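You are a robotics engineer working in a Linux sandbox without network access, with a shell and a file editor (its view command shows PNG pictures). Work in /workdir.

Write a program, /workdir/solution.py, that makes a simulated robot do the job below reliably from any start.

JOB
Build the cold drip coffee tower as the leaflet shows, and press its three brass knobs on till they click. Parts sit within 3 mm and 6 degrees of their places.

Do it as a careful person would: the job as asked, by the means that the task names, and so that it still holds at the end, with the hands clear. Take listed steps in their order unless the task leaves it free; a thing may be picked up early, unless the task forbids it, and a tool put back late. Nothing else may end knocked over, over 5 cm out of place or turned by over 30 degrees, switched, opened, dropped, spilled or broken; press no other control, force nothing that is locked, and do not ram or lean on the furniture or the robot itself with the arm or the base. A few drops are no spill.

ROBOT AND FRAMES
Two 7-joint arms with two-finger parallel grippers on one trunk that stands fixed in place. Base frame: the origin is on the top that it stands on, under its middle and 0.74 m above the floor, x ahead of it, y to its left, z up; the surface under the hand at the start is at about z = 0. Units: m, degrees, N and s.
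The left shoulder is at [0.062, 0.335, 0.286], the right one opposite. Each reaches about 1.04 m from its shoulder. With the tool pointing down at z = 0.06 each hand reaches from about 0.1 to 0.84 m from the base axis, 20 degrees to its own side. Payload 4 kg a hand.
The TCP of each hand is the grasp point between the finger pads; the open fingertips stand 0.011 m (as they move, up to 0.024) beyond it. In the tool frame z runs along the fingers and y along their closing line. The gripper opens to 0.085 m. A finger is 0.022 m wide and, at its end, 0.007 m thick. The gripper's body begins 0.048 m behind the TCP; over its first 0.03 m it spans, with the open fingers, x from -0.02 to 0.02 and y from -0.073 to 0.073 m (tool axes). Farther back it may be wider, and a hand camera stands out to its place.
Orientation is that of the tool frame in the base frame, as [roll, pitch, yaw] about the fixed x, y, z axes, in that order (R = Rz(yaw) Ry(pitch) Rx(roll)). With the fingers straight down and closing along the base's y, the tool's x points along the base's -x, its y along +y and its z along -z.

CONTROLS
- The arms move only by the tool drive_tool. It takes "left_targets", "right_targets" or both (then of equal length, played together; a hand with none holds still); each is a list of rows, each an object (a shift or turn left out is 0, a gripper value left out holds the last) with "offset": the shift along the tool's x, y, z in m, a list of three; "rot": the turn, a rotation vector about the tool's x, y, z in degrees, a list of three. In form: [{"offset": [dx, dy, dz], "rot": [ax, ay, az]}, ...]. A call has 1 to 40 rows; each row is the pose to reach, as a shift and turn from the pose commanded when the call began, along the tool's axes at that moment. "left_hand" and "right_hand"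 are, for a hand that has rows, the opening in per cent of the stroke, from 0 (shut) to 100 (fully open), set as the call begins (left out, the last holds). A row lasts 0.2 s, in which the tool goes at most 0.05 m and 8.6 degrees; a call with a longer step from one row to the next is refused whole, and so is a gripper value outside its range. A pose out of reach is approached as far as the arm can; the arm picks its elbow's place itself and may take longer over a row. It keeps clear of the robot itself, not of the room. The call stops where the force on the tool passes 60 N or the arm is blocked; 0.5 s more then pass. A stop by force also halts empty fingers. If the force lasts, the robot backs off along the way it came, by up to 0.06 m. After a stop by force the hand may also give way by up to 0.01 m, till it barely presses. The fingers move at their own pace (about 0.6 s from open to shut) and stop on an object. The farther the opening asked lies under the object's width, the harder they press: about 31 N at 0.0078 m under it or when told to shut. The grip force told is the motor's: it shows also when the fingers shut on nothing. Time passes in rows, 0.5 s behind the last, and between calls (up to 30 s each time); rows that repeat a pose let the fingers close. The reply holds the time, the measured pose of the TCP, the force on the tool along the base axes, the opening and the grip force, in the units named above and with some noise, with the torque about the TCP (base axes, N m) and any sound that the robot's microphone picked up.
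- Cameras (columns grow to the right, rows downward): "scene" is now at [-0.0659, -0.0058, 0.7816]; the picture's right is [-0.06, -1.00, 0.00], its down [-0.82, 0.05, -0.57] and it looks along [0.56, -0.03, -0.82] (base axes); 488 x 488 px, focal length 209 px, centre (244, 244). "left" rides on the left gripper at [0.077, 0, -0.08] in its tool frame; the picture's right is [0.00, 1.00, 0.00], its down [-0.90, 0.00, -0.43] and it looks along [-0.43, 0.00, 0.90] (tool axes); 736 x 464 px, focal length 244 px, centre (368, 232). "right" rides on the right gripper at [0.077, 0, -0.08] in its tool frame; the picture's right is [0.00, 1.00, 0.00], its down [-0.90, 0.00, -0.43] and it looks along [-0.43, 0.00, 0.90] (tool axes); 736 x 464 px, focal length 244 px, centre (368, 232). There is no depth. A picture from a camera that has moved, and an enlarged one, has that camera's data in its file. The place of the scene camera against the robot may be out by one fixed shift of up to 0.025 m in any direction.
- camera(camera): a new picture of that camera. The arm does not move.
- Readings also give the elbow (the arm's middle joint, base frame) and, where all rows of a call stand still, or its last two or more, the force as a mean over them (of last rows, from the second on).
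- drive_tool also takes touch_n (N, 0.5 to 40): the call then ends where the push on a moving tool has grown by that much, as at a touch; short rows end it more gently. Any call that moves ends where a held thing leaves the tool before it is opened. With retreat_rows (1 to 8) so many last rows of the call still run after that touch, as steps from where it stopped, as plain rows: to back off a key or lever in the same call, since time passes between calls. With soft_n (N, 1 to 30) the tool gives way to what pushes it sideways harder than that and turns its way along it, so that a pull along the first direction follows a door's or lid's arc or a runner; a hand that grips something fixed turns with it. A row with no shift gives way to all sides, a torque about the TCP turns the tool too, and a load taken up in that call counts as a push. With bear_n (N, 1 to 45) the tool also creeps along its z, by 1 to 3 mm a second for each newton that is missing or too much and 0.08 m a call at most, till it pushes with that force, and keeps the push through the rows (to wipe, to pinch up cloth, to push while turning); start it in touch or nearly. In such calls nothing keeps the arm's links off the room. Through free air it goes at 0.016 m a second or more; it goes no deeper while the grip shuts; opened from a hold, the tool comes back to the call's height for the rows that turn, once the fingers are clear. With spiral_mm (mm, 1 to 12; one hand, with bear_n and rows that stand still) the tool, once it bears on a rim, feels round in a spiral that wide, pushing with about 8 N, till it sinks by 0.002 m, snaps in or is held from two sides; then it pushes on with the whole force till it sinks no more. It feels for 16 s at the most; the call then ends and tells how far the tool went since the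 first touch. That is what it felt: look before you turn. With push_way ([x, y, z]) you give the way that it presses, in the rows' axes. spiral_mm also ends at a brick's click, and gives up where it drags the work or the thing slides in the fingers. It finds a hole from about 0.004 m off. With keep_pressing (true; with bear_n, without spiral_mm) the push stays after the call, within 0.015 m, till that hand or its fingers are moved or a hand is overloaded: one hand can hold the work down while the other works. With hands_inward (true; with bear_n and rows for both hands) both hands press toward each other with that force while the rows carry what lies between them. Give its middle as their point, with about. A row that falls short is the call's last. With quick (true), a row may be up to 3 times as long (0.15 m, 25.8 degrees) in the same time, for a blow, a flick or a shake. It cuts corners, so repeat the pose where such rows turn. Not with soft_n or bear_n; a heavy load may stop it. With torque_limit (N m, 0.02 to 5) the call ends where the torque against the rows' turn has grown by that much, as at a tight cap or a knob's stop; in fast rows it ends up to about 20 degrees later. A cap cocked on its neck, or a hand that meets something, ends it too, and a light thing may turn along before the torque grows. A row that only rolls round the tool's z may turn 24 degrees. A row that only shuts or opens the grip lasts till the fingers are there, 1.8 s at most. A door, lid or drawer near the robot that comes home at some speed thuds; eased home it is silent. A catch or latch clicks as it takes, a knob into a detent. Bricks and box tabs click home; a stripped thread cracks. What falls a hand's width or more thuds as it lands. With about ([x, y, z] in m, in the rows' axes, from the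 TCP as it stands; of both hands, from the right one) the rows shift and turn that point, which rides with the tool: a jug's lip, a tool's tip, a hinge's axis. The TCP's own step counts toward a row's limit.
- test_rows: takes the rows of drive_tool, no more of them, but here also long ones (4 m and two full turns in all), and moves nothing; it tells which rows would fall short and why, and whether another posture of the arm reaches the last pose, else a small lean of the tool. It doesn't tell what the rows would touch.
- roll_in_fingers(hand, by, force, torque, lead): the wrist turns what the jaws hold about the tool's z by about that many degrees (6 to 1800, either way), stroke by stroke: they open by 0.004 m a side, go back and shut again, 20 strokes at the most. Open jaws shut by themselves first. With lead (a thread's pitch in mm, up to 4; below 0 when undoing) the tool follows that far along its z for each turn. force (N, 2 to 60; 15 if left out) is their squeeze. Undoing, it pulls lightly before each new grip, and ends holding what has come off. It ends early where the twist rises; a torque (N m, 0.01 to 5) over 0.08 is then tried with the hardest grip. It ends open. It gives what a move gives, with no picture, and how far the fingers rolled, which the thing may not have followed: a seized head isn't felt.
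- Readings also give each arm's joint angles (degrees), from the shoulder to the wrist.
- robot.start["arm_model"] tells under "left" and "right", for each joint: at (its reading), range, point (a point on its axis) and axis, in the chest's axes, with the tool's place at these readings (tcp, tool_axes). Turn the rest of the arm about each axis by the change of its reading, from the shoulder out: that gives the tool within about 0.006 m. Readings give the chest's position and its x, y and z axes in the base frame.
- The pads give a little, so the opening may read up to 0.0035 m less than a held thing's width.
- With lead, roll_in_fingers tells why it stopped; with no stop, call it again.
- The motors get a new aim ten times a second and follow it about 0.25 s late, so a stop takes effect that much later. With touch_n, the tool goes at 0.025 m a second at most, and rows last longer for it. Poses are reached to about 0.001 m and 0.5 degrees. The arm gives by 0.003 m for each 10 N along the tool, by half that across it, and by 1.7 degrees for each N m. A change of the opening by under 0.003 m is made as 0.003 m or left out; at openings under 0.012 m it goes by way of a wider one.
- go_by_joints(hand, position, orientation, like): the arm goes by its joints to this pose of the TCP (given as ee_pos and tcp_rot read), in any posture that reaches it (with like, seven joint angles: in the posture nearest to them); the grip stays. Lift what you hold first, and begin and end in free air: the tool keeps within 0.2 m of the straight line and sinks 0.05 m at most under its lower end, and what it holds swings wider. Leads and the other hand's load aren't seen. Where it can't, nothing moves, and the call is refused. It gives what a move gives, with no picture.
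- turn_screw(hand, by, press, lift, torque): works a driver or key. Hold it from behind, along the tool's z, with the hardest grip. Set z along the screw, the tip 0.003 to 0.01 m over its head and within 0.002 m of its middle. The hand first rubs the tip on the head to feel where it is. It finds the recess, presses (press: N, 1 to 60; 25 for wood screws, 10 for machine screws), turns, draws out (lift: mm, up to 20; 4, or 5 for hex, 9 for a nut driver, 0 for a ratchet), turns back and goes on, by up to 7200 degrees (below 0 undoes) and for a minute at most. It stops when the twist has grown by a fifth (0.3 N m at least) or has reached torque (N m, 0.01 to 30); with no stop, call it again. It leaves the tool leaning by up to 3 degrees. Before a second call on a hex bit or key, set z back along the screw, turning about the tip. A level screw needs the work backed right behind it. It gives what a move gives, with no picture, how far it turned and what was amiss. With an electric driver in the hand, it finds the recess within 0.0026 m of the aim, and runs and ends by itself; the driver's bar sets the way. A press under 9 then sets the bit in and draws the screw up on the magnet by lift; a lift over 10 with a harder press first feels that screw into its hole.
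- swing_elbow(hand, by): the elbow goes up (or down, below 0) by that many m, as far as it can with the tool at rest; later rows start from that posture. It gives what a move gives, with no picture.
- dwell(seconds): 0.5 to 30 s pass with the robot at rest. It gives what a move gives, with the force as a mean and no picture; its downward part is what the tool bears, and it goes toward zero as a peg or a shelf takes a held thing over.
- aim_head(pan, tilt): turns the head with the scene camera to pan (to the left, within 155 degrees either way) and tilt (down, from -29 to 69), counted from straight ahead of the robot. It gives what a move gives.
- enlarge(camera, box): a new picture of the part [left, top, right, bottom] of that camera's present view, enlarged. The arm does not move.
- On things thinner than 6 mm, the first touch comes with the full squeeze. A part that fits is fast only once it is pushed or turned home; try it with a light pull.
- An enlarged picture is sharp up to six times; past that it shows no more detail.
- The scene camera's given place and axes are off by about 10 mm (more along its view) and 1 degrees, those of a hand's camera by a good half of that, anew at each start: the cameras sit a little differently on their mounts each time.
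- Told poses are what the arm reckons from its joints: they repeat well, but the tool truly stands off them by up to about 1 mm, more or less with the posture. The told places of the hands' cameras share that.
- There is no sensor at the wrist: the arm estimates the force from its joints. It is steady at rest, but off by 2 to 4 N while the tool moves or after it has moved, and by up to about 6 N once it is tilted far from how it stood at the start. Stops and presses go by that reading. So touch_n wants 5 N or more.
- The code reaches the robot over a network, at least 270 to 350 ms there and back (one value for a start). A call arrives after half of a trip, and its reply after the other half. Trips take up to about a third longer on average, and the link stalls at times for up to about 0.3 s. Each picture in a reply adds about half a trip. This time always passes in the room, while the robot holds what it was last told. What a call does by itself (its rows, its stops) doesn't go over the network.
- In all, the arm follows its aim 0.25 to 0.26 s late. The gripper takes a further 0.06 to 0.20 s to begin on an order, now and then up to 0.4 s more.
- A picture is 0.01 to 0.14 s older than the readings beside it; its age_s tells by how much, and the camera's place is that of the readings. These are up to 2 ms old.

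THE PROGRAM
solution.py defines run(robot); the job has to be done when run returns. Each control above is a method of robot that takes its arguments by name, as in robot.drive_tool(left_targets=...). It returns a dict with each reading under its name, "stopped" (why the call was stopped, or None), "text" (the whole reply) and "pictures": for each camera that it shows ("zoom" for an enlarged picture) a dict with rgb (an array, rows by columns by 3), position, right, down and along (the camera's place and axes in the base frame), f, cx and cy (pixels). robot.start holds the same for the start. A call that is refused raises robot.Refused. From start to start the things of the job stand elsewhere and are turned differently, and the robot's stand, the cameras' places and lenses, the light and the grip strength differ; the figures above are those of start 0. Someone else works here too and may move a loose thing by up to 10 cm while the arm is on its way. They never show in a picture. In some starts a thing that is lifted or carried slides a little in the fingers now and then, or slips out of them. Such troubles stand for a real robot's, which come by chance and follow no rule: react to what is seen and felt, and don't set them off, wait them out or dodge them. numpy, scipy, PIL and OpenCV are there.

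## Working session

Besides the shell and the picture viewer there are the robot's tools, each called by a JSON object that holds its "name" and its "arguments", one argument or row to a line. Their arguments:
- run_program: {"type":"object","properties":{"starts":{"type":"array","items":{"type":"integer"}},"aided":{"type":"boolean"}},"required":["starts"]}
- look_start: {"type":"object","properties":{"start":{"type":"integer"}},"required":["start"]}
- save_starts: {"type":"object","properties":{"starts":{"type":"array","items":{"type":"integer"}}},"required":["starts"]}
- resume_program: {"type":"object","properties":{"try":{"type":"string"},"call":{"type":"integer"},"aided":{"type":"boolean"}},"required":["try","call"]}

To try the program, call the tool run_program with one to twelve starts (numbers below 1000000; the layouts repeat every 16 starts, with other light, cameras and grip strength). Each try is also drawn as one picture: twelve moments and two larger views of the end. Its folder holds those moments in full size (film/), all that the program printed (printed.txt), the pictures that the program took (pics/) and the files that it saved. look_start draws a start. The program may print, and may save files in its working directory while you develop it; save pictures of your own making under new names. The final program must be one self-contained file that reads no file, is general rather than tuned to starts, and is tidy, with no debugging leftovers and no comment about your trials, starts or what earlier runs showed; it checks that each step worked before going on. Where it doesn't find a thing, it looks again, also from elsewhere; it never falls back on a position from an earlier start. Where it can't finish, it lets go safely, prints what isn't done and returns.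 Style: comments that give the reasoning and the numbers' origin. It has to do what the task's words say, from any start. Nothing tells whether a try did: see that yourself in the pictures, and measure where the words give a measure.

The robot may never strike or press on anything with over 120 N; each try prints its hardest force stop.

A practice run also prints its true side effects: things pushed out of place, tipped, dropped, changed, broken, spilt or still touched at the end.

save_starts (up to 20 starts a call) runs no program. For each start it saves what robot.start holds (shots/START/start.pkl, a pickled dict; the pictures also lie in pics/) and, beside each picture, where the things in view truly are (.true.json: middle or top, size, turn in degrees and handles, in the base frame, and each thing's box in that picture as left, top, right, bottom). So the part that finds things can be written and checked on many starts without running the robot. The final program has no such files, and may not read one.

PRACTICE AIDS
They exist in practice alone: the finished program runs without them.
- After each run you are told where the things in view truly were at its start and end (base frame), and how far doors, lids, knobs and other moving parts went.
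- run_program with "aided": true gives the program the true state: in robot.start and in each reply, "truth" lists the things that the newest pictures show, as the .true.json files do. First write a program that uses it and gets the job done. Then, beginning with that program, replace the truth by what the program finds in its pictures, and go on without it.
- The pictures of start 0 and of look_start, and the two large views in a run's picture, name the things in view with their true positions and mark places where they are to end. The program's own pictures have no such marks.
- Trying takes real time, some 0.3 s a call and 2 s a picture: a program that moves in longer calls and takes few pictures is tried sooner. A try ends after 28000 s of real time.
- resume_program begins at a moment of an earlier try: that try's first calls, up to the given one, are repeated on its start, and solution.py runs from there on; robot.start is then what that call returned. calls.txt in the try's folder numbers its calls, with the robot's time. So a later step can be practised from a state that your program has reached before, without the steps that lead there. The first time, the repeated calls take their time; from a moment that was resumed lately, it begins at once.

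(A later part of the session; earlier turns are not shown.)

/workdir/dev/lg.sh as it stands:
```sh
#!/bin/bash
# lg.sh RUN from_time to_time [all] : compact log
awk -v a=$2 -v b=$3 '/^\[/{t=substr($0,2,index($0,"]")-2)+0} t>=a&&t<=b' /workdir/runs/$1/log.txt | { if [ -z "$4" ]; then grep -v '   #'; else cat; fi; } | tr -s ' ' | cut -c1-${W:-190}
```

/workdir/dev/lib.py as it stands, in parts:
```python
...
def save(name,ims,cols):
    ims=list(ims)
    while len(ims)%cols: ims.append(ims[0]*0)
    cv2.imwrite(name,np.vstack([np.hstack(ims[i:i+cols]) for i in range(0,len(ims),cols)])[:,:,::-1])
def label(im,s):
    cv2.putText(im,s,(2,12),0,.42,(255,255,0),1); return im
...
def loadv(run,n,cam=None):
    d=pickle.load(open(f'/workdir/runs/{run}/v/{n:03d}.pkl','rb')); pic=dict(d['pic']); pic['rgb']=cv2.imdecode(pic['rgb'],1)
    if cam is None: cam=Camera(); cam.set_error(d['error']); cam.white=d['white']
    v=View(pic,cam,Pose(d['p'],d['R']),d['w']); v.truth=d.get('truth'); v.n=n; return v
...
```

{"name": "run_program", "arguments": {
  "starts": [64,65,66,67,68,69,70,71,72,73],
  "aided": true
}}

```text
start 64: the program ran to its end; ended at 917 s after 330 calls; force stops 0; side effects: none; picture: runs/017_start64/film.png
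truly, at the start (base frame, m): long post middle [0.626, -0.364, 0.071], turned 135.0 degrees; short post middle [0.322, -0.06, 0.061], turned 135.0 degrees; long post middle [0.587, -0.325, 0.071], turned 135.0 degrees; short post middle [0.283, -0.021, 0.061], turned 135.0 degrees; long post middle [0.548, -0.286, 0.071], turned 135.0 degrees; short post middle [0.244, 0.018, 0.061], turned 135.0 degrees; tower shelf middle [0.755, -0.334, 0.027], turned 135.0 degrees; tower shelf middle [0.271, 0.151, 0.027], turned 135.0 degrees; coffee beaker middle [0.454, -0.278, 0.047], turned -99.0 degrees; amber grounds cup middle [0.59, -0.242, 0.039], turned 109.0 degrees; spreader sieve middle [0.656, -0.028, 0.037], turned 55.0 degrees; blue water bowl middle [0.481, 0.064, 0.046], turned 135.0 degrees; valve needle middle [0.407, -0.003, 0.045], turned 135.0 degrees; bowl lid middle [0.463, 0.163, 0.022], turned 111.0 degrees; brass knob middle [0.404, 0.044, 0.018], turned -45.0 degrees; brass knob middle [0.342, -0.098, 0.018], turned 107.0 degrees
truly, at the end (base frame, m): long post middle [0.478, -0.062, 0.091], turned 90.0 degrees; short post middle [0.477, -0.131, 0.191], turned 71.0 degrees; long post middle [0.546, -0.13, 0.091], turned 90.0 degrees; short post middle [0.478, -0.062, 0.191], turned 80.0 degrees; long post middle [0.477, -0.131, 0.091], turned 177.0 degrees; short post middle [0.547, -0.13, 0.191], turned 100.0 degrees; tower shelf middle [0.501, -0.108, 0.133], turned 135.0 degrees; tower shelf middle [0.501, -0.107, 0.227], turned 135.0 degrees; coffee beaker middle [0.51, -0.098, 0.065], turned -115.0 degrees; amber grounds cup middle [0.51, -0.099, 0.153], turned 124.0 degrees; spreader sieve middle [0.51, -0.099, 0.17], turned 51.0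 degrees; blue water bowl middle [0.509, -0.098, 0.254], turned 120.0 degrees; valve needle middle [0.509, -0.098, 0.255], turned 120.0 degrees; bowl lid middle [0.51, -0.098, 0.299], turned 78.0 degrees; brass knob middle [0.547, -0.13, 0.242], turned -50.0 degrees; brass knob middle [0.477, -0.131, 0.242], turned 53.0 degrees
long post: it slipped out of the fingers
short post: it is no longer where it was
knob: it slipped out of the fingers
lid: it slipped out of the fingers
The tower is built.

start 65: the program ran to its end; ended at 77 s after 33 calls; force stops 0; side effects: none; picture: runs/017_start65/film.png
truly, at the start (base frame, m): long post middle [0.555, -0.293, 0.071], turned 135.0 degrees; short post middle [0.251, 0.011, 0.061], turned 135.0 degrees; long post middle [0.516, -0.254, 0.071], turned 135.0 degrees; short post middle [0.212, 0.05, 0.061], turned 135.0 degrees; long post middle [0.477, -0.216, 0.071], turned 135.0 degrees; short post middle [0.173, 0.088, 0.061], turned 135.0 degrees; tower shelf middle [0.685, -0.263, 0.027], turned 135.0 degrees; tower shelf middle [0.2, 0.221, 0.027], turned 135.0 degrees; coffee beaker middle [0.578, -0.002, 0.05], turned 14.0 degrees; amber grounds cup middle [0.552, -0.157, 0.039], turned 132.0 degrees; spreader sieve middle [0.686, -0.041, 0.037], turned 60.0 degrees; blue water bowl middle [0.41, 0.134, 0.046], turned 135.0 degrees; valve needle middle [0.336, 0.067, 0.045], turned 135.0 degrees; bowl lid middle [0.523, 0.091, 0.022], turned 161.0 degrees; brass knob middle [0.296, 0.116, 0.018], turned 30.0 degrees; brass knob middle [0.323, 0.022, 0.018], turned -179.0 degrees
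truly, at the end (base frame, m): long post middle [0.555, -0.293, 0.071], turned 135.0 degrees; short post middle [0.251, 0.011, 0.061], turned 135.0 degrees; long post middle [0.516, -0.254, 0.071], turned 135.0 degrees; short post middle [0.212, 0.05, 0.061], turned 135.0 degrees; long post middle [0.477, -0.216, 0.071], turned 135.0 degrees; short post middle [0.173, 0.088, 0.061], turned 135.0 degrees; tower shelf middle [0.685, -0.263, 0.027], turned 135.0 degrees; tower shelf middle [0.2, 0.221, 0.027], turned 135.0 degrees; coffee beaker middle [0.578, -0.002, 0.05], turned 14.0 degrees; amber grounds cup middle [0.552, -0.157, 0.039], turned 132.0 degrees; spreader sieve middle [0.686, -0.041, 0.037], turned 60.0 degrees; blue water bowl middle [0.41, 0.134, 0.046], turned 135.0 degrees; valve needle middle [0.336, 0.067, 0.045], turned 135.0 degrees; bowl lid middle [0.523, 0.091, 0.022], turned 161.0 degrees; brass knob middle [0.296, 0.116, 0.018], turned 30.0 degrees; brass knob middle [0.323, 0.022, 0.018], turned -179.0 degrees
Stopped: the camera could not be calibrated on the base. Not fitted: beaker, long post, long post, long post, shelf, cup, sieve, short post, short post, short post, shelf, knob, knob, knob, bowl, needle, lid

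start 66: the program ran to its end; ended at 1003 s after 355 calls; force stops 0; side effects: none; picture: runs/017_start66/film.png
truly, at the start (base frame, m): long post middle [0.59, -0.4, 0.071], turned 135.0 degrees; short post middle [0.286, -0.095, 0.061], turned 135.0 degrees; long post middle [0.552, -0.361, 0.071], turned 135.0 degrees; short post middle [0.247, -0.057, 0.061], turned 135.0 degrees; long post middle [0.513, -0.322, 0.071], turned 135.0 degrees; short post middle [0.209, -0.018, 0.061], turned 135.0 degrees; tower shelf middle [0.72, -0.369, 0.027], turned 135.0 degrees; tower shelf middle [0.235, 0.115, 0.027], turned 135.0 degrees; coffee beaker middle [0.636, -0.092, 0.05], turned 51.0 degrees; amber grounds cup middle [0.746, -0.203, 0.039], turned -29.0 degrees; spreader sieve middle [0.589, -0.226, 0.037], turned -32.0 degrees; blue water bowl middle [0.489, -0.008, 0.046], turned 140.0 degrees; valve needle middle [0.371, -0.039, 0.045], turned 135.0 degrees; bowl lid middle [0.127, 0.076, 0.022], turned -134.0 degrees; brass knob middle [0.347, -0.078, 0.018], turned -32.0 degrees; brass knob middle [0.376, 0.041, 0.018], turned 107.0 degrees
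truly, at the end (base frame, m): long post middle [0.443, -0.098, 0.091], turned 100.0 degrees; short post middle [0.443, -0.097, 0.191], turned 80.0 degrees; long post middle [0.51, -0.165, 0.091], turned 100.0 degrees; short post middle [0.511, -0.166, 0.191], turned 100.0 degrees; long post middle [0.441, -0.167, 0.091], turned -70.0 degrees; short post middle [0.442, -0.167, 0.191], turned 70.0 degrees; tower shelf middle [0.465, -0.143, 0.133], turned 135.0 degrees; tower shelf middle [0.466, -0.143, 0.227], turned 135.0 degrees; coffee beaker middle [0.475, -0.135, 0.065], turned 56.0 degrees; amber grounds cup middle [0.474, -0.134, 0.153], turned -15.0 degrees; spreader sieve middle [0.475, -0.134, 0.17], turned -19.0 degrees; blue water bowl middle [0.474, -0.134, 0.254], turned 145.0 degrees; valve needle middle [0.474, -0.134, 0.255], turned 120.0 degrees; bowl lid middle [0.475, -0.134, 0.299], turned 174.0 degrees; brass knob middle [0.443, -0.097, 0.242], turned -77.0 degrees; brass knob middle [0.442, -0.167, 0.242], turned 82.0 degrees
long post: it slipped out of the fingers
sieve: it is no longer where it was
knob: it slipped out of the fingers
lid: it slipped out of the fingers
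The tower is built.

start 67: the program ran to its end; ended at 939 s after 333 calls; force stops 0; side effects: none; picture: runs/017_start67/film.png
truly, at the start (base frame, m): long post middle [0.626, -0.364, 0.071], turned 135.0 degrees; short post middle [0.322, -0.06, 0.061], turned 135.0 degrees; long post middle [0.587, -0.325, 0.071], turned 135.0 degrees; short post middle [0.283, -0.021, 0.061], turned 135.0 degrees; long post middle [0.548, -0.286, 0.071], turned 135.0 degrees; short post middle [0.244, 0.018, 0.061], turned 135.0 degrees; tower shelf middle [0.755, -0.334, 0.027], turned 135.0 degrees; tower shelf middle [0.271, 0.151, 0.027], turned 135.0 degrees; coffee beaker middle [0.443, -0.228, 0.05], turned 103.0 degrees; amber grounds cup middle [0.804, -0.201, 0.039], turned 8.0 degrees; spreader sieve middle [0.572, -0.218, 0.037], turned 11.0 degrees; blue water bowl middle [0.481, 0.064, 0.046], turned 135.0 degrees; valve needle middle [0.407, -0.003, 0.045], turned 135.0 degrees; bowl lid middle [0.363, 0.211, 0.022], turned 8.0 degrees; brass knob middle [0.315, 0.018, 0.018], turned 9.0 degrees; brass knob middle [0.356, -0.026, 0.018], turned 101.0 degrees
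truly, at the end (base frame, m): long post middle [0.478, -0.062, 0.091], turned 89.0 degrees; short post middle [0.546, -0.13, 0.191], turned 100.0 degrees; long post middle [0.546, -0.13, 0.091], turned 46.0 degrees; short post middle [0.478, -0.062, 0.191], turned 62.0 degrees; long post middle [0.477, -0.132, 0.091], turned -170.0 degrees; short post middle [0.477, -0.131, 0.191], turned 81.0 degrees; tower shelf middle [0.5, -0.107, 0.133], turned 135.0 degrees; tower shelf middle [0.501, -0.107, 0.227], turned 135.0 degrees; coffee beaker middle [0.51, -0.099, 0.065], turned 108.0 degrees; amber grounds cup middle [0.509, -0.099, 0.153], turned 23.0 degrees; spreader sieve middle [0.509, -0.099, 0.17], turned 36.0 degrees; blue water bowl middle [0.51, -0.099, 0.254], turned 117.0 degrees; valve needle middle [0.511, -0.1, 0.255], turned 121.0 degrees; bowl lid middle [0.511, -0.1, 0.299], turned -27.0 degrees; brass knob middle [0.546, -0.13, 0.242], turned 44.0 degrees; brass knob middle [0.477, -0.131, 0.242], turned 76.0 degrees
long post: it slipped out of the fingers
short post: it slipped out of the fingers
shelf: it slipped out of the fingers
bowl: it is no longer where it was
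The tower is built.

start 68: the program ran to its end; ended at 747 s after 263 calls; force stops 0; side effects: none; picture: runs/017_start68/film.png
truly, at the start (base frame, m): long post middle [0.626, -0.364, 0.071], turned 135.0 degrees; short post middle [0.322, -0.06, 0.061], turned 135.0 degrees; long post middle [0.587, -0.325, 0.071], turned 135.0 degrees; short post middle [0.283, -0.021, 0.061], turned 135.0 degrees; long post middle [0.548, -0.286, 0.071], turned 135.0 degrees; short post middle [0.244, 0.018, 0.061], turned 135.0 degrees; tower shelf middle [0.755, -0.334, 0.027], turned 135.0 degrees; tower shelf middle [0.271, 0.151, 0.027], turned 135.0 degrees; coffee beaker middle [0.752, -0.194, 0.05], turned 138.0 degrees; amber grounds cup middle [0.651, -0.027, 0.039], turned -111.0 degrees; spreader sieve middle [0.615, -0.262, 0.037], turned -74.0 degrees; blue water bowl middle [0.427, 0.085, 0.046], turned -35.0 degrees; valve needle middle [0.407, -0.003, 0.045], turned 135.0 degrees; bowl lid middle [0.449, 0.19, 0.022], turned -20.0 degrees; brass knob middle [0.293, 0.049, 0.018], turned 31.0 degrees; brass knob middle [0.378, -0.114, 0.018], turned -9.0 degrees
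truly, at the end (base frame, m): long post middle [0.546, -0.13, 0.091], turned 100.0 degrees; short post middle [0.477, -0.131, 0.191], turned 69.0 degrees; long post middle [0.477, -0.131, 0.091], turned -170.0 degrees; short post middle [0.546, -0.13, 0.191], turned 109.0 degrees; long post middle [0.478, -0.062, 0.091], turned 85.0 degrees; short post middle [0.478, -0.062, 0.191], turned 80.0 degrees; tower shelf middle [0.5, -0.107, 0.133], turned 135.0 degrees; tower shelf middle [0.501, -0.107, 0.227], turned 135.0 degrees; coffee beaker middle [0.51, -0.098, 0.065], turned 143.0 degrees; amber grounds cup middle [0.509, -0.099, 0.153], turned -116.0 degrees; spreader sieve middle [0.509, -0.099, 0.17], turned -60.0 degrees; blue water bowl middle [0.427, 0.085, 0.046], turned -35.0 degrees; valve needle middle [0.407, -0.003, 0.045], turned 135.0 degrees; bowl lid middle [0.449, 0.19, 0.022], turned -20.0 degrees; brass knob middle [0.477, -0.131, 0.242], turned -4.0 degrees; brass knob middle [0.378, -0.114, 0.018], turned -9.0 degrees
long post: it is no longer where it was
shelf: it slipped out of the fingers
knob: it slipped out of the fingers
knob: the arm did not get where it should
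knob: the arm did not get where it should
knob: the arm did not get where it should
knob: the arm did not get where it should
knob: the arm did not get where it should
knob: the arm did not get where it should
knob: the arm did not get where it should
Stopped: the knob could not be fitted. Not fitted: knob, knob, bowl, needle, lid

start 69: the program ran to its end; ended at 1028 s after 385 calls; force stops 0; side effects: none; picture: runs/017_start69/film.png
truly, at the start (base frame, m): long post middle [0.626, -0.364, 0.071], turned 135.0 degrees; short post middle [0.322, -0.06, 0.061], turned 135.0 degrees; long post middle [0.587, -0.325, 0.071], turned 135.0 degrees; short post middle [0.283, -0.021, 0.061], turned 135.0 degrees; long post middle [0.548, -0.286, 0.071], turned 135.0 degrees; short post middle [0.244, 0.018, 0.061], turned 135.0 degrees; tower shelf middle [0.755, -0.334, 0.027], turned 135.0 degrees; tower shelf middle [0.271, 0.151, 0.027], turned 135.0 degrees; coffee beaker middle [0.662, -0.177, 0.05], turned 32.0 degrees; amber grounds cup middle [0.802, -0.211, 0.039], turned -155.0 degrees; spreader sieve middle [0.453, -0.243, 0.037], turned -90.0 degrees; blue water bowl middle [0.44, 0.108, 0.046], turned -156.0 degrees; valve needle middle [0.407, -0.003, 0.045], turned 135.0 degrees; bowl lid middle [0.37, -0.168, 0.022], turned -86.0 degrees; brass knob middle [0.477, 0.016, 0.018], turned -6.0 degrees; brass knob middle [0.35, 0.097, 0.018], turned 94.0 degrees
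truly, at the end (base frame, m): long post middle [0.478, -0.062, 0.091], turned 90.0 degrees; short post middle [0.478, -0.062, 0.191], turned 80.0 degrees; long post middle [0.546, -0.13, 0.091], turned 100.0 degrees; short post middle [0.546, -0.13, 0.191], turned 109.0 degrees; long post middle [0.476, -0.131, 0.091], turned 180.0 degrees; short post middle [0.477, -0.131, 0.191], turned 69.0 degrees; tower shelf middle [0.5, -0.107, 0.133], turned 135.0 degrees; tower shelf middle [0.501, -0.107, 0.227], turned 135.0 degrees; coffee beaker middle [0.51, -0.098, 0.065], turned 37.0 degrees; amber grounds cup middle [0.508, -0.098, 0.153], turned -141.0 degrees; spreader sieve middle [0.509, -0.098, 0.17], turned -75.0 degrees; blue water bowl middle [0.51, -0.099, 0.254], turned 180.0 degrees; valve needle middle [0.511, -0.1, 0.255], turned -40.0 degrees; bowl lid middle [0.511, -0.099, 0.299], turned -31.0 degrees; brass knob middle [0.546, -0.13, 0.242], turned 6.0 degrees; brass knob middle [0.477, -0.131, 0.242], turned 48.0 degrees
short post: the shelf is not where it was
knob: it slipped out of the fingers
knob: it slipped out of the fingers
knob: it is no longer where it was
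needle: it slipped out of the fingers
needle: it is not seen in its place
The tower is built.

start 70: the program ran to its end; ended at 969 s after 346 calls; force stops 0; side effects: none; picture: runs/017_start70/film.png
truly, at the start (base frame, m): long post middle [0.59, -0.329, 0.071], turned 135.0 degrees; short post middle [0.286, -0.025, 0.061], turned 135.0 degrees; long post middle [0.552, -0.29, 0.071], turned 135.0 degrees; short post middle [0.247, 0.014, 0.061], turned 135.0 degrees; long post middle [0.513, -0.251, 0.071], turned 135.0 degrees; short post middle [0.209, 0.053, 0.061], turned 135.0 degrees; tower shelf middle [0.72, -0.298, 0.027], turned 135.0 degrees; tower shelf middle [0.235, 0.186, 0.027], turned 135.0 degrees; coffee beaker middle [0.492, -0.326, 0.046], turned -49.0 degrees; amber grounds cup middle [0.428, -0.224, 0.039], turned 0.0 degrees; spreader sieve middle [0.643, 0.023, 0.035], turned -119.0 degrees; blue water bowl middle [0.428, 0.074, 0.046], turned -94.0 degrees; valve needle middle [0.371, 0.032, 0.045], turned 135.0 degrees; bowl lid middle [0.533, 0.109, 0.022], turned 174.0 degrees; brass knob middle [0.35, 0.002, 0.018], turned 149.0 degrees; brass knob middle [0.399, 0.144, 0.018], turned -152.0 degrees
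truly, at the end (base frame, m): long post middle [0.441, -0.096, 0.091], turned -180.0 degrees; short post middle [0.442, -0.096, 0.191], turned 79.0 degrees; long post middle [0.443, -0.027, 0.091], turned 90.0 degrees; short post middle [0.511, -0.094, 0.191], turned 99.0 degrees; long post middle [0.511, -0.094, 0.091], turned 90.0 degrees; short post middle [0.443, -0.026, 0.191], turned 56.0 degrees; tower shelf middle [0.465, -0.072, 0.133], turned 135.0 degrees; tower shelf middle [0.466, -0.072, 0.227], turned 135.0 degrees; coffee beaker middle [0.475, -0.063, 0.065], turned -54.0 degrees; amber grounds cup middle [0.474, -0.063, 0.153], turned 15.0 degrees; spreader sieve middle [0.475, -0.062, 0.17], turned -149.0 degrees; blue water bowl middle [0.476, -0.064, 0.254], turned -109.0 degrees; valve needle middle [0.475, -0.064, 0.255], turned 119.0 degrees; bowl lid middle [0.476, -0.063, 0.299], turned 168.0 degrees; brass knob middle [0.443, -0.026, 0.242], turned 65.0 degrees; brass knob middle [0.442, -0.096, 0.242], turned 153.0 degrees
long post: the base is not where it was
sieve: it slipped out of the fingers
sieve: it is no longer where it was
short post: it slipped out of the fingers
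knob: it slipped out of the fingers
The tower is built.

start 71: the program ran to its end; ended at 885 s after 322 calls; force stops 0; side effects: none; picture: runs/017_start71/film.png
truly, at the start (base frame, m): long post middle [0.626, -0.364, 0.071], turned 135.0 degrees; short post middle [0.322, -0.06, 0.061], turned 135.0 degrees; long post middle [0.587, -0.325, 0.071], turned 135.0 degrees; short post middle [0.283, -0.021, 0.061], turned 135.0 degrees; long post middle [0.548, -0.286, 0.071], turned 135.0 degrees; short post middle [0.244, 0.018, 0.061], turned 135.0 degrees; tower shelf middle [0.755, -0.334, 0.027], turned 135.0 degrees; tower shelf middle [0.271, 0.151, 0.027], turned 135.0 degrees; coffee beaker middle [0.673, -0.054, 0.05], turned -176.0 degrees; amber grounds cup middle [0.617, -0.195, 0.039], turned 52.0 degrees; spreader sieve middle [0.432, -0.262, 0.033], turned 57.0 degrees; blue water bowl middle [0.421, 0.067, 0.046], turned -102.0 degrees; valve needle middle [0.407, -0.003, 0.045], turned 135.0 degrees; bowl lid middle [0.37, 0.203, 0.022], turned 62.0 degrees; brass knob middle [0.301, 0.055, 0.018], turned 124.0 degrees; brass knob middle [0.359, 0.113, 0.018], turned -180.0 degrees
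truly, at the end (base frame, m): long post middle [0.546, -0.13, 0.091], turned 100.0 degrees; short post middle [0.477, -0.131, 0.191], turned 71.0 degrees; long post middle [0.478, -0.062, 0.091], turned 90.0 degrees; short post middle [0.478, -0.062, 0.191], turned 80.0 degrees; long post middle [0.477, -0.131, 0.091], turned 180.0 degrees; short post middle [0.546, -0.13, 0.191], turned 103.0 degrees; tower shelf middle [0.5, -0.107, 0.133], turned 135.0 degrees; tower shelf middle [0.501, -0.107, 0.227], turned 135.0 degrees; coffee beaker middle [0.51, -0.099, 0.065], turned -171.0 degrees; amber grounds cup middle [0.508, -0.098, 0.153], turned 70.0 degrees; spreader sieve middle [0.508, -0.098, 0.17], turned 32.0 degrees; blue water bowl middle [0.51, -0.099, 0.254], turned -127.0 degrees; valve needle middle [0.51, -0.099, 0.255], turned 120.0 degrees; bowl lid middle [0.511, -0.099, 0.299], turned 28.0 degrees; brass knob middle [0.477, -0.131, 0.242], turned 149.0 degrees; brass knob middle [0.478, -0.062, 0.242], turned 57.0 degrees
cup: it slipped out of the fingers
knob: it slipped out of the fingers
knob: it slipped out of the fingers
needle: it is no longer where it was
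The tower is built.

start 72: the program ran to its end; ended at 1255 s after 443 calls; force stops 0; side effects: none; picture: runs/017_start72/film.png
truly, at the start (base frame, m): long post middle [0.591, -0.399, 0.071], turned 135.0 degrees; short post middle [0.286, -0.095, 0.061], turned 135.0 degrees; long post middle [0.552, -0.361, 0.071], turned 135.0 degrees; short post middle [0.247, -0.057, 0.061], turned 135.0 degrees; long post middle [0.513, -0.322, 0.071], turned 135.0 degrees; short post middle [0.209, -0.018, 0.061], turned 135.0 degrees; tower shelf middle [0.72, -0.369, 0.027], turned 135.0 degrees; tower shelf middle [0.235, 0.115, 0.027], turned 135.0 degrees; coffee beaker middle [0.598, -0.124, 0.05], turned -130.0 degrees; amber grounds cup middle [0.639, -0.199, 0.039], turned 41.0 degrees; spreader sieve middle [0.752, -0.261, 0.037], turned 64.0 degrees; blue water bowl middle [0.445, 0.028, 0.046], turned 135.0 degrees; valve needle middle [0.371, -0.039, 0.045], turned 135.0 degrees; bowl lid middle [0.389, 0.092, 0.022], turned 135.0 degrees; brass knob middle [0.296, 0.011, 0.018], turned 112.0 degrees; brass knob middle [0.326, -0.026, 0.018], turned -85.0 degrees
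truly, at the end (base frame, m): long post middle [0.443, -0.097, 0.091], turned 100.0 degrees; short post middle [0.511, -0.166, 0.191], turned 108.0 degrees; long post middle [0.511, -0.165, 0.091], turned 100.0 degrees; short post middle [0.443, -0.097, 0.191], turned 80.0 degrees; long post middle [0.441, -0.167, 0.091], turned 170.0 degrees; short post middle [0.442, -0.167, 0.191], turned 69.0 degrees; tower shelf middle [0.465, -0.143, 0.133], turned 135.0 degrees; tower shelf middle [0.466, -0.143, 0.227], turned 135.0 degrees; coffee beaker middle [0.474, -0.136, 0.065], turned 76.0 degrees; amber grounds cup middle [0.475, -0.135, 0.153], turned 98.0 degrees; blue water bowl middle [0.475, -0.134, 0.254], turned 120.0 degrees; valve needle middle [0.475, -0.133, 0.255], turned -113.0 degrees; bowl lid middle [0.475, -0.134, 0.299], turned 111.0 degrees; brass knob middle [0.442, -0.167, 0.242], turned 46.0 degrees; brass knob middle [0.443, -0.097, 0.242], turned -49.0 degrees; brass knob middle [0.511, -0.166, 0.242], turned 180.0 degrees
beaker: it slipped out of the fingers
cup: it slipped out of the fingers
sieve: it is no longer where it was
short post: the shelf is not where it was
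needle: it slipped out of the fingers
needle: the block is not where it was
The tower is built.

start 73: the program ran to its end; ended at 1025 s after 351 calls; force stops 0; side effects: none; picture: runs/017_start73/film.png
truly, at the start (base frame, m): long post middle [0.626, -0.364, 0.071], turned 135.0 degrees; short post middle [0.322, -0.06, 0.061], turned 135.0 degrees; long post middle [0.587, -0.325, 0.071], turned 135.0 degrees; short post middle [0.283, -0.021, 0.061], turned 135.0 degrees; long post middle [0.548, -0.286, 0.071], turned 135.0 degrees; short post middle [0.244, 0.018, 0.061], turned 135.0 degrees; tower shelf middle [0.755, -0.334, 0.027], turned 135.0 degrees; tower shelf middle [0.271, 0.151, 0.027], turned 135.0 degrees; coffee beaker middle [0.594, -0.229, 0.05], turned 114.0 degrees; amber grounds cup middle [0.813, -0.177, 0.039], turned 156.0 degrees; spreader sieve middle [0.658, -0.019, 0.037], turned 154.0 degrees; blue water bowl middle [0.481, 0.064, 0.046], turned 135.0 degrees; valve needle middle [0.407, -0.003, 0.045], turned 135.0 degrees; bowl lid middle [0.408, 0.169, 0.022], turned 58.0 degrees; brass knob middle [0.369, -0.013, 0.018], turned -20.0 degrees; brass knob middle [0.4, -0.052, 0.018], turned 44.0 degrees
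truly, at the end (base frame, m): long post middle [0.546, -0.13, 0.091], turned 99.0 degrees; short post middle [0.479, -0.063, 0.191], turned 78.0 degrees; long post middle [0.478, -0.062, 0.091], turned 89.0 degrees; short post middle [0.546, -0.13, 0.191], turned 108.0 degrees; long post middle [0.477, -0.131, 0.091], turned -180.0 degrees; short post middle [0.477, -0.131, 0.191], turned 69.0 degrees; tower shelf middle [0.501, -0.108, 0.133], turned 135.0 degrees; tower shelf middle [0.501, -0.107, 0.227], turned 135.0 degrees; coffee beaker middle [0.51, -0.098, 0.065], turned 119.0 degrees; amber grounds cup middle [0.508, -0.099, 0.153], turned 170.0 degrees; spreader sieve middle [0.508, -0.099, 0.17], turned 174.0 degrees; blue water bowl middle [0.51, -0.098, 0.254], turned 120.0 degrees; valve needle middle [0.51, -0.099, 0.255], turned 120.0 degrees; bowl lid middle [0.51, -0.099, 0.299], turned 26.0 degrees; brass knob middle [0.477, -0.131, 0.242], turned 174.0 degrees; brass knob middle [0.479, -0.063, 0.242], turned 29.0 degrees
sieve: it slipped out of the fingers
sieve: it is no longer where it was
shelf: it slipped out of the fingers
knob: it is no longer where it was
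knob: it is no longer where it was
lid: it slipped out of the fingers
The tower is built.
```

```bash
cd /workdir/dev; W=230 ./lg.sh 017_start65 0 5000 all | cut -c1-230 | head -60; echo; grep -n -B12 -A6 "did not get where" ../runs/017_start68/log.txt | tr -s ' ' | cut -c1-260 | head -50
```

```text
[ 0.0] FAULTS /workdir/runs/017_start65 65 {1: 0.3, 7: 0.54, 10: 0.76} {2} {4}
[ 6.4] #1 drive 0 {} -> [ 465.9 -280.3 270. ] F [-0.1, 0.2, 0.0] w 85.0 q [-41 40 -84 93 40 83 133] ez 0.61 
[ 8.0] #2 drive 4 {} -> [ 466.1 -280.2 390.8] F [0.7, 1.4, 1.0] w 85.0 q [-39 34 -87 75 35 100 140] ez 0.64 
[ 18.7] #3 go_by 0 {'position': [0.4, -0.3, 0.4], 'like': [11, 10, 0, 80, 0, 90, -56], 'orientation': [180.0, 0.0, -45.0]} -> [ 429.8 -260.6 389.8] F [0.8, 0.6, -0.3] w 85.0 q [ 7 9 -4 82 1 89 -56] ez 0.7 
[ 20.8] #4 drive 5 {} -> [ 429.6 -259.4 389.7] F [0.4, 0.8, -0.2] w 85.0 q [ 7 9 -4 82 1 89 -56] ez 0.7 
[ 20.8] ['stopped', 'text', '1.00 times; it has an f, cx and cy of its own', 'truth', 'pictures'] 1.00 times; it has an f, cx and cy of its own {'position': array([ 0.5, -0.3, 0.5]), 'right': array([-0.7, -0.7, -0. ]), 'down': arr
[ 20.8] SEARCH base [1] 5.2s 
 0.89 base [434.7 -54.8 21.1] tilt 2.3 
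[ 30.9] #6 drive 17 {} -> [459.4 -19.2 336.9] F [-0.2, 1.3, 0.7] w 85.0 q [ 26 29 -22 64 11 89 -1] ez 0.65 
[ 34.6] #8 drive 11 {} -> [ 613.2 -177.1 343.7] F [0.4, 1.3, 0.3] w 85.0 q [ 8 40 -19 44 12 97 23] ez 0.61 
[ 37.9] #10 drive 9 {} -> [ 525.8 -316.5 338.7] F [-0.7, 0.8, 0.8] w 85.0 q [-11 23 -20 74 7 85 37] ez 0.68 
[ 40.0] #13 drive 1 {} -> [ 510.4 -300.9 339.6] F [0.4, 0.6, 1.4] w 85.0 q [-10 20 -20 77 7 84 35] ez 0.68 
[ 44.0] #15 drive 12 {} -> [ 345.3 -130.8 332.9] F [0.2, 0.6, 1.3] w 85.0 q [ 9 7 -29 95 4 79 6] ez 0.7 
[ 46.1] #18 drive 1 {} -> [ 360.6 -147.4 333. ] F [0.3, 0.7, 0.1] w 85.0 q [ 6 7 -28 95 4 79 10] ez 0.7 
[ 50.3] #20 drive 13 {} -> [163.3 55.5 325.8] F [0.4, -0.4, 0.4] w 85.0 q [ 44 17 -41 88 11 80 -42] ez 0.69 
[ 52.5] #23 drive 1 {} -> [178.8 40.1 325.7] F [-0.2, -0.4, 0.1] w 85.0 q [ 40 15 -41 90 10 79 -38] ez 0.69 
[ 56.1] #25 drive 9 {} -> [306.4 136.7 331.3] F [0.0, 0.7, 0.8] w 85.0 q [ 45 35 -37 60 20 91 -32] ez 0.63 
[ 61.5] #27 drive 16 {} -> [428.3 -52.2 210.9] F [0.3, -0.4, 1.1] w 85.0 q [ 1 39 -60 90 35 71 60] ez 0.62 
[ 66.8] #29 drive 17 {} -> [427.7 -51.9 211.8] F [-0.1, 0.9, 0.4] w 85.0 q [ 14 30 -36 90 19 66 -17] ez 0.65 
[ 72.0] #31 drive 17 {} -> [429.1 -52.6 212.4] F [0.6, -0.1, -0.9] w 85.0 q [ 27 26 -14 91 7 63 -96] ez 0.66 
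[ 72.0] PRINT Stopped: the camera could not be calibrated on the base. Not fitted: beaker, long post, long post, long post, shelf, cup, sieve, short post, short post, short post, shelf, knob, knob, knob, bowl, needle, lid
[ 77.0] #33 drive 11 {} -> [ 430.1 -259.7 391. ] F [-0.1, 0.3, 1.1] w 85.0 q [ 3 9 -9 82 1 90 -57] ez 0.7 
[ 77.0] END cpu 11.970320882 MB 375

295-[ 615.9] FAULT drop knob 41 [370.5 -24.7 78.8]
296-[ 617.5] #211 drive 2 {'right_hand': 35.3} -> [370.5 -24.2 78.7] F [1.2, -0.6, -0.8] w 30.0 q [107 49 53 132 -31 -4 -10] ez 0.56 
297-[ 621.0] #212 drive 3 {} -> [370. -24. 129.1] F [1.1, 0.5, 0.1] w 30.0 q [ 96 32 35 131 -101 -20 66] ez 0.64 
298-[ 622.6] #213 drive 3 {'right_hand': 0.0} -> [370.2 -24. 128.8] F [1.2, 0.5, 0.2] w 0.0 q [ 96 32 35 131 -101 -21 66] ez 0.64 
299-[ 622.6] PRINT knob: it slipped out of the fingers
300-[ 624.7] #214 drive 6 {} -> [370.6 -24.2 129.7] F [0.8, 1.0, -1.1] w 0.0 q [ 81 27 20 127 -117 -24 107] ez 0.66 
301-[ 626.7] #215 drive 6 {} -> [370.2 -24.2 129.9] F [-0.3, 0.9, -0.1] w 0.0 q [ 55 24 -4 120 -136 -30 162] ez 0.67 
302-[ 629.1] #216 drive 6 {} -> [370.3 -24.2 129.2] F [1.4, -0.8, -1.6] w 0.0 q [ 5 56 -81 111 -109 -76 175] ez 0.53 
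303-[ 630.2] #217 swing 0 {'by': 0.1} -> [370.2 -24.1 129.2] F [1.4, -0.7, -1.3] w 0.0 q [ 5 56 -81 110 -109 -76 175] ez 0.53 
304-[ 632.2] #218 drive 6 {} -> [369.4 -24.5 144.2] F [0.2, -0.9, -1.1] w 0.0 q [ 10 86 -116 108 -94 -117 176] ez 0.32 
305-[ 633.6] #219 drive 9 {} -> [368.4 -25.4 145.4] F [0.4, 0.6, -0.7] w 0.0 q [ 10 86 -116 108 -95 -117 175] ez 0.32 
306-[ 635.0] #220 drive 9 {} -> [367.3 -25.2 145.3] F [0.7, -0.2, -0.5] w 0.0 q [ 10 86 -116 108 -95 -117 176] ez 0.32 
307:[ 635.0] PRINT knob: the arm did not get where it should
308-[ 641.6] #221 drive 28 {} -> [367.5 -25.4 260.2] F [0.4, -1.1, -0.8] w 0.0 q [ 1 53 -94 90 -128 -94 42] ez 0.55 
309-[ 646.4] #223 drive 17 {} -> [366.6 -24.1 260.2] F [-0.4, -1.1, -2.6] w 0.0 q [ 2 59 -102 90 -122 -100 126] ez 0.51 
310-[ 650.1] #225 drive 17 {} -> [366.7 -25.5 259.4] F [1.0, -1.6, -1.1] w 0.0 q [ 8 72 -119 91 -110 -117 176] ez 0.42 
311-[ 651.5] #226 drive 9 {} -> [365.7 -25.6 259.6] F [1.3, -1.5, -1.1] w 0.0 q [ 8 72 -119 91 -110 -117 175] ez 0.42 
312-[ 653.1] #227 drive 9 {} -> [365.7 -25.6 259.6] F [1.5, -1.5, -1.1] w 0.0 q [ 8 72 -119 91 -110 -117 176] ez 0.42 
313:[ 653.1] PRINT knob: the arm did not get where it should
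314-[ 659.2] #228 drive 26 {} -> [365.3 -25.7 259.4] F [0.2, -2.5, -0.9] w 0.0 q [ 1 42 -81 91 -138 -84 51] ez 0.6 
315-[ 664.1] #230 drive 17 {} -> [365.5 -25.3 259.9] F [0.5, -1.3, -1.0] w 0.0 q [ 2 57 -100 90 -123 -98 128] ez 0.52 
316-[ 667.7] #232 drive 17 {} -> [365.2 -25.7 259.4] F [0.7, -3.2, -0.8] w 0.0 q [ 8 72 -119 91 -110 -118 175] ez 0.42 
317-[ 669.2] #233 drive 9 {} -> [364.2 -25.3 259.9] F [1.2, -2.5, -0.5] w 0.0 q [ 8 72 -119 91 -111 -117 175] ez 0.42 
318-[ 670.6] #234 drive 9 {} -> [363.7 -25.4 259.7] F [1.1, -2.3, -0.7] w 0.0 q [ 8 72 -119 91 -111 -117 176] ez 0.42 
319:[ 670.6] PRINT knob: the arm did not get where it should
320-[ 676.7] #235 drive 26 {} -> [363.6 -25.3 259.9] F [0.9, -2.0, -1.6] w 0.0 q [ 1 42 -81 91 -138 -83 51] ez 0.6 
321-[ 681.4] #237 drive 17 {} -> [363.6 -26.1 259.6] F [0.5, 0.0, -0.7] w 0.0 q [ 1 57 -100 91 -124 -98 128] ez 0.52 
322-[ 685.0] #239 drive 17 {} -> [362.7 -25.2 259.3] F [-0.5, -0.3, -0.1] w 0.0 q [ 8 72 -119 91 -111 -117 175] ez 0.42 
323-[ 686.4] #240 drive 9 {} -> [361.8 -25. 259.3] F [0.4, -1.2, -0.7] w 0.0 q [ 9 72 -119 91 -111 -117 175] ez 0.42 
324-[ 687.9] #241 drive 9 {} -> [361.4 -25.7 259.4] F [1.1, -1.5, -0.8] w 0.0 q [ 9 72 -119 92 -111 -117 176] ez 0.42 
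325:[ 687.9] PRINT knob: the arm did not get where it should
326-[ 694.0] #242 drive 26 {} -> [361.5 -25.5 259.5] F [-0.2, -2.6, -1.3] w 0.0 q [ 1 42 -81 91 -138 -83 51] ez 0.6 
327-[ 698.8] #244 drive 17 {} -> [361.1 -25.4 259.8] F [0.8, -2.3, -1.3] w 0.0 q [ 2 57 -100 91 -124 -98 128] ez 0.52 
328-[ 702.6] #246 drive 17 {} -> [359.1 -26.4 259.6] F [1.8, -0.7, -1.4] w 0.0 q [ 8 72 -120 92 -111 -117 176] ez 0.42 
329-[ 704.1] #247 drive 9 {} -> [358.2 -26.4 258.7] F [1.5, 0.3, -1.2] w 0.0 q [ 8 72 -120 92 -111 -117 175] ez 0.42 
330-[ 705.5] #248 drive 9 {} -> [358.1 -26.4 258.6] F [1.3, 0.1, -1.9] w 0.0 q [ 9 72 -120 92 -111 -117 176] ez 0.42 
331:[ 705.5] PRINT knob: the arm did not get where it should
332-[ 711.6] #249 drive 26 {} -> [357.8 -26.7 260.1] F [0.1, -0.6, -1.7] w 0.0 q [ 1 41 -81 92 -139 -83 51] ez 0.6 
333-[ 716.4] #251 drive 17 {} -> [358.3 -26.2 260. ] F [1.0, -1.1, -0.7] w 0.0 q [ 2 57 -100 91 -124 -98 128] ez 0.52 
334-[ 720.2] #253 drive 17 {} -> [355.7 -26.5 259.2] F [0.6, -0.7, -1.5] w 0.0 q [ 9 72 -120 93 -111 -117 175] ez 0.42 
335-[ 721.6] #254 drive 9 {} -> [354.8 -26.2 259.5] F [1.0, -1.0, -1.4] w 0.0 q [ 9 72 -120 93 -111 -117 175] ez 0.42 
336-[ 723.0] #255 drive 9 {} -> [355. -26.3 259.5] F [1.0, -1.0, -1.4] w 0.0 q [ 9 72 -120 93 -111 -117 175] ez 0.42 
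337:[ 723.0] PRINT knob: the arm did not get where it should
338-[ 729.1] #256 drive 26 {} -> [354.5 -26.7 259.1] F [-0.6, -0.3, -1.3] w 0.0 q [ 1 41 -81 92 -139 -83 51] ez 0.6 
339-[ 733.9] #258 drive 17 {} -> [354.7 -26.3 259.7] F [0.2, -1.6, -1.4] w 0.0 q [ 2 57 -101 92 -124 -98 127] ez 0.52 
340-[ 737.9] #260 drive 17 {} -> [352.5 -26.6 259.2] F [0.3, -0.9, -2.3] w 0.0 q [ 9 72 -120 93 -111 -117 175] ez 0.42 
341-[ 739.4] #261 drive 9 {} -> [352.6 -26.6 259.4] F [0.4, -0.9, -2.3] w 0.0 q [ 9 72 -120 93 -111 -117 175] ez 0.42 
342-[ 740.8] #262 drive 9 {} -> [351.9 -26.5 259.5] F [0.6, -0.3, -1.6] w 0.0 q [ 9 72 -120 93 -111 -117 176] ez 0.42 
343:[ 740.8] PRINT knob: the arm did not get where it should
344-[ 740.8] PRINT Stopped: the knob could not be fitted. Not fitted: knob, knob, bowl, needle, lid
```

```bash
cd /workdir/dev && cat > /tmp/v.py <<'EOF'
import sys; sys.path.insert(0,'/workdir/dev')
from lib import *
run=sys.argv[1]; ns=list(map(int,sys.argv[2:]))
save('/workdir/pics/sf.png',[label(cv2.resize(loadv(run,n).rgb,(552,348),interpolation=cv2.INTER_AREA),str(n)) for n in ns],3)
EOF
cp /tmp/v.py vv.py; ls ../runs/017_start65/v; python vv.py 017_start65 1 2 7 14 15 16
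```

```text
001.pkl
002.pkl
003.pkl
004.pkl
005.pkl
006.pkl
007.pkl
008.pkl
009.pkl
010.pkl
011.pkl
012.pkl
013.pkl
014.pkl
015.pkl
016.pkl
```

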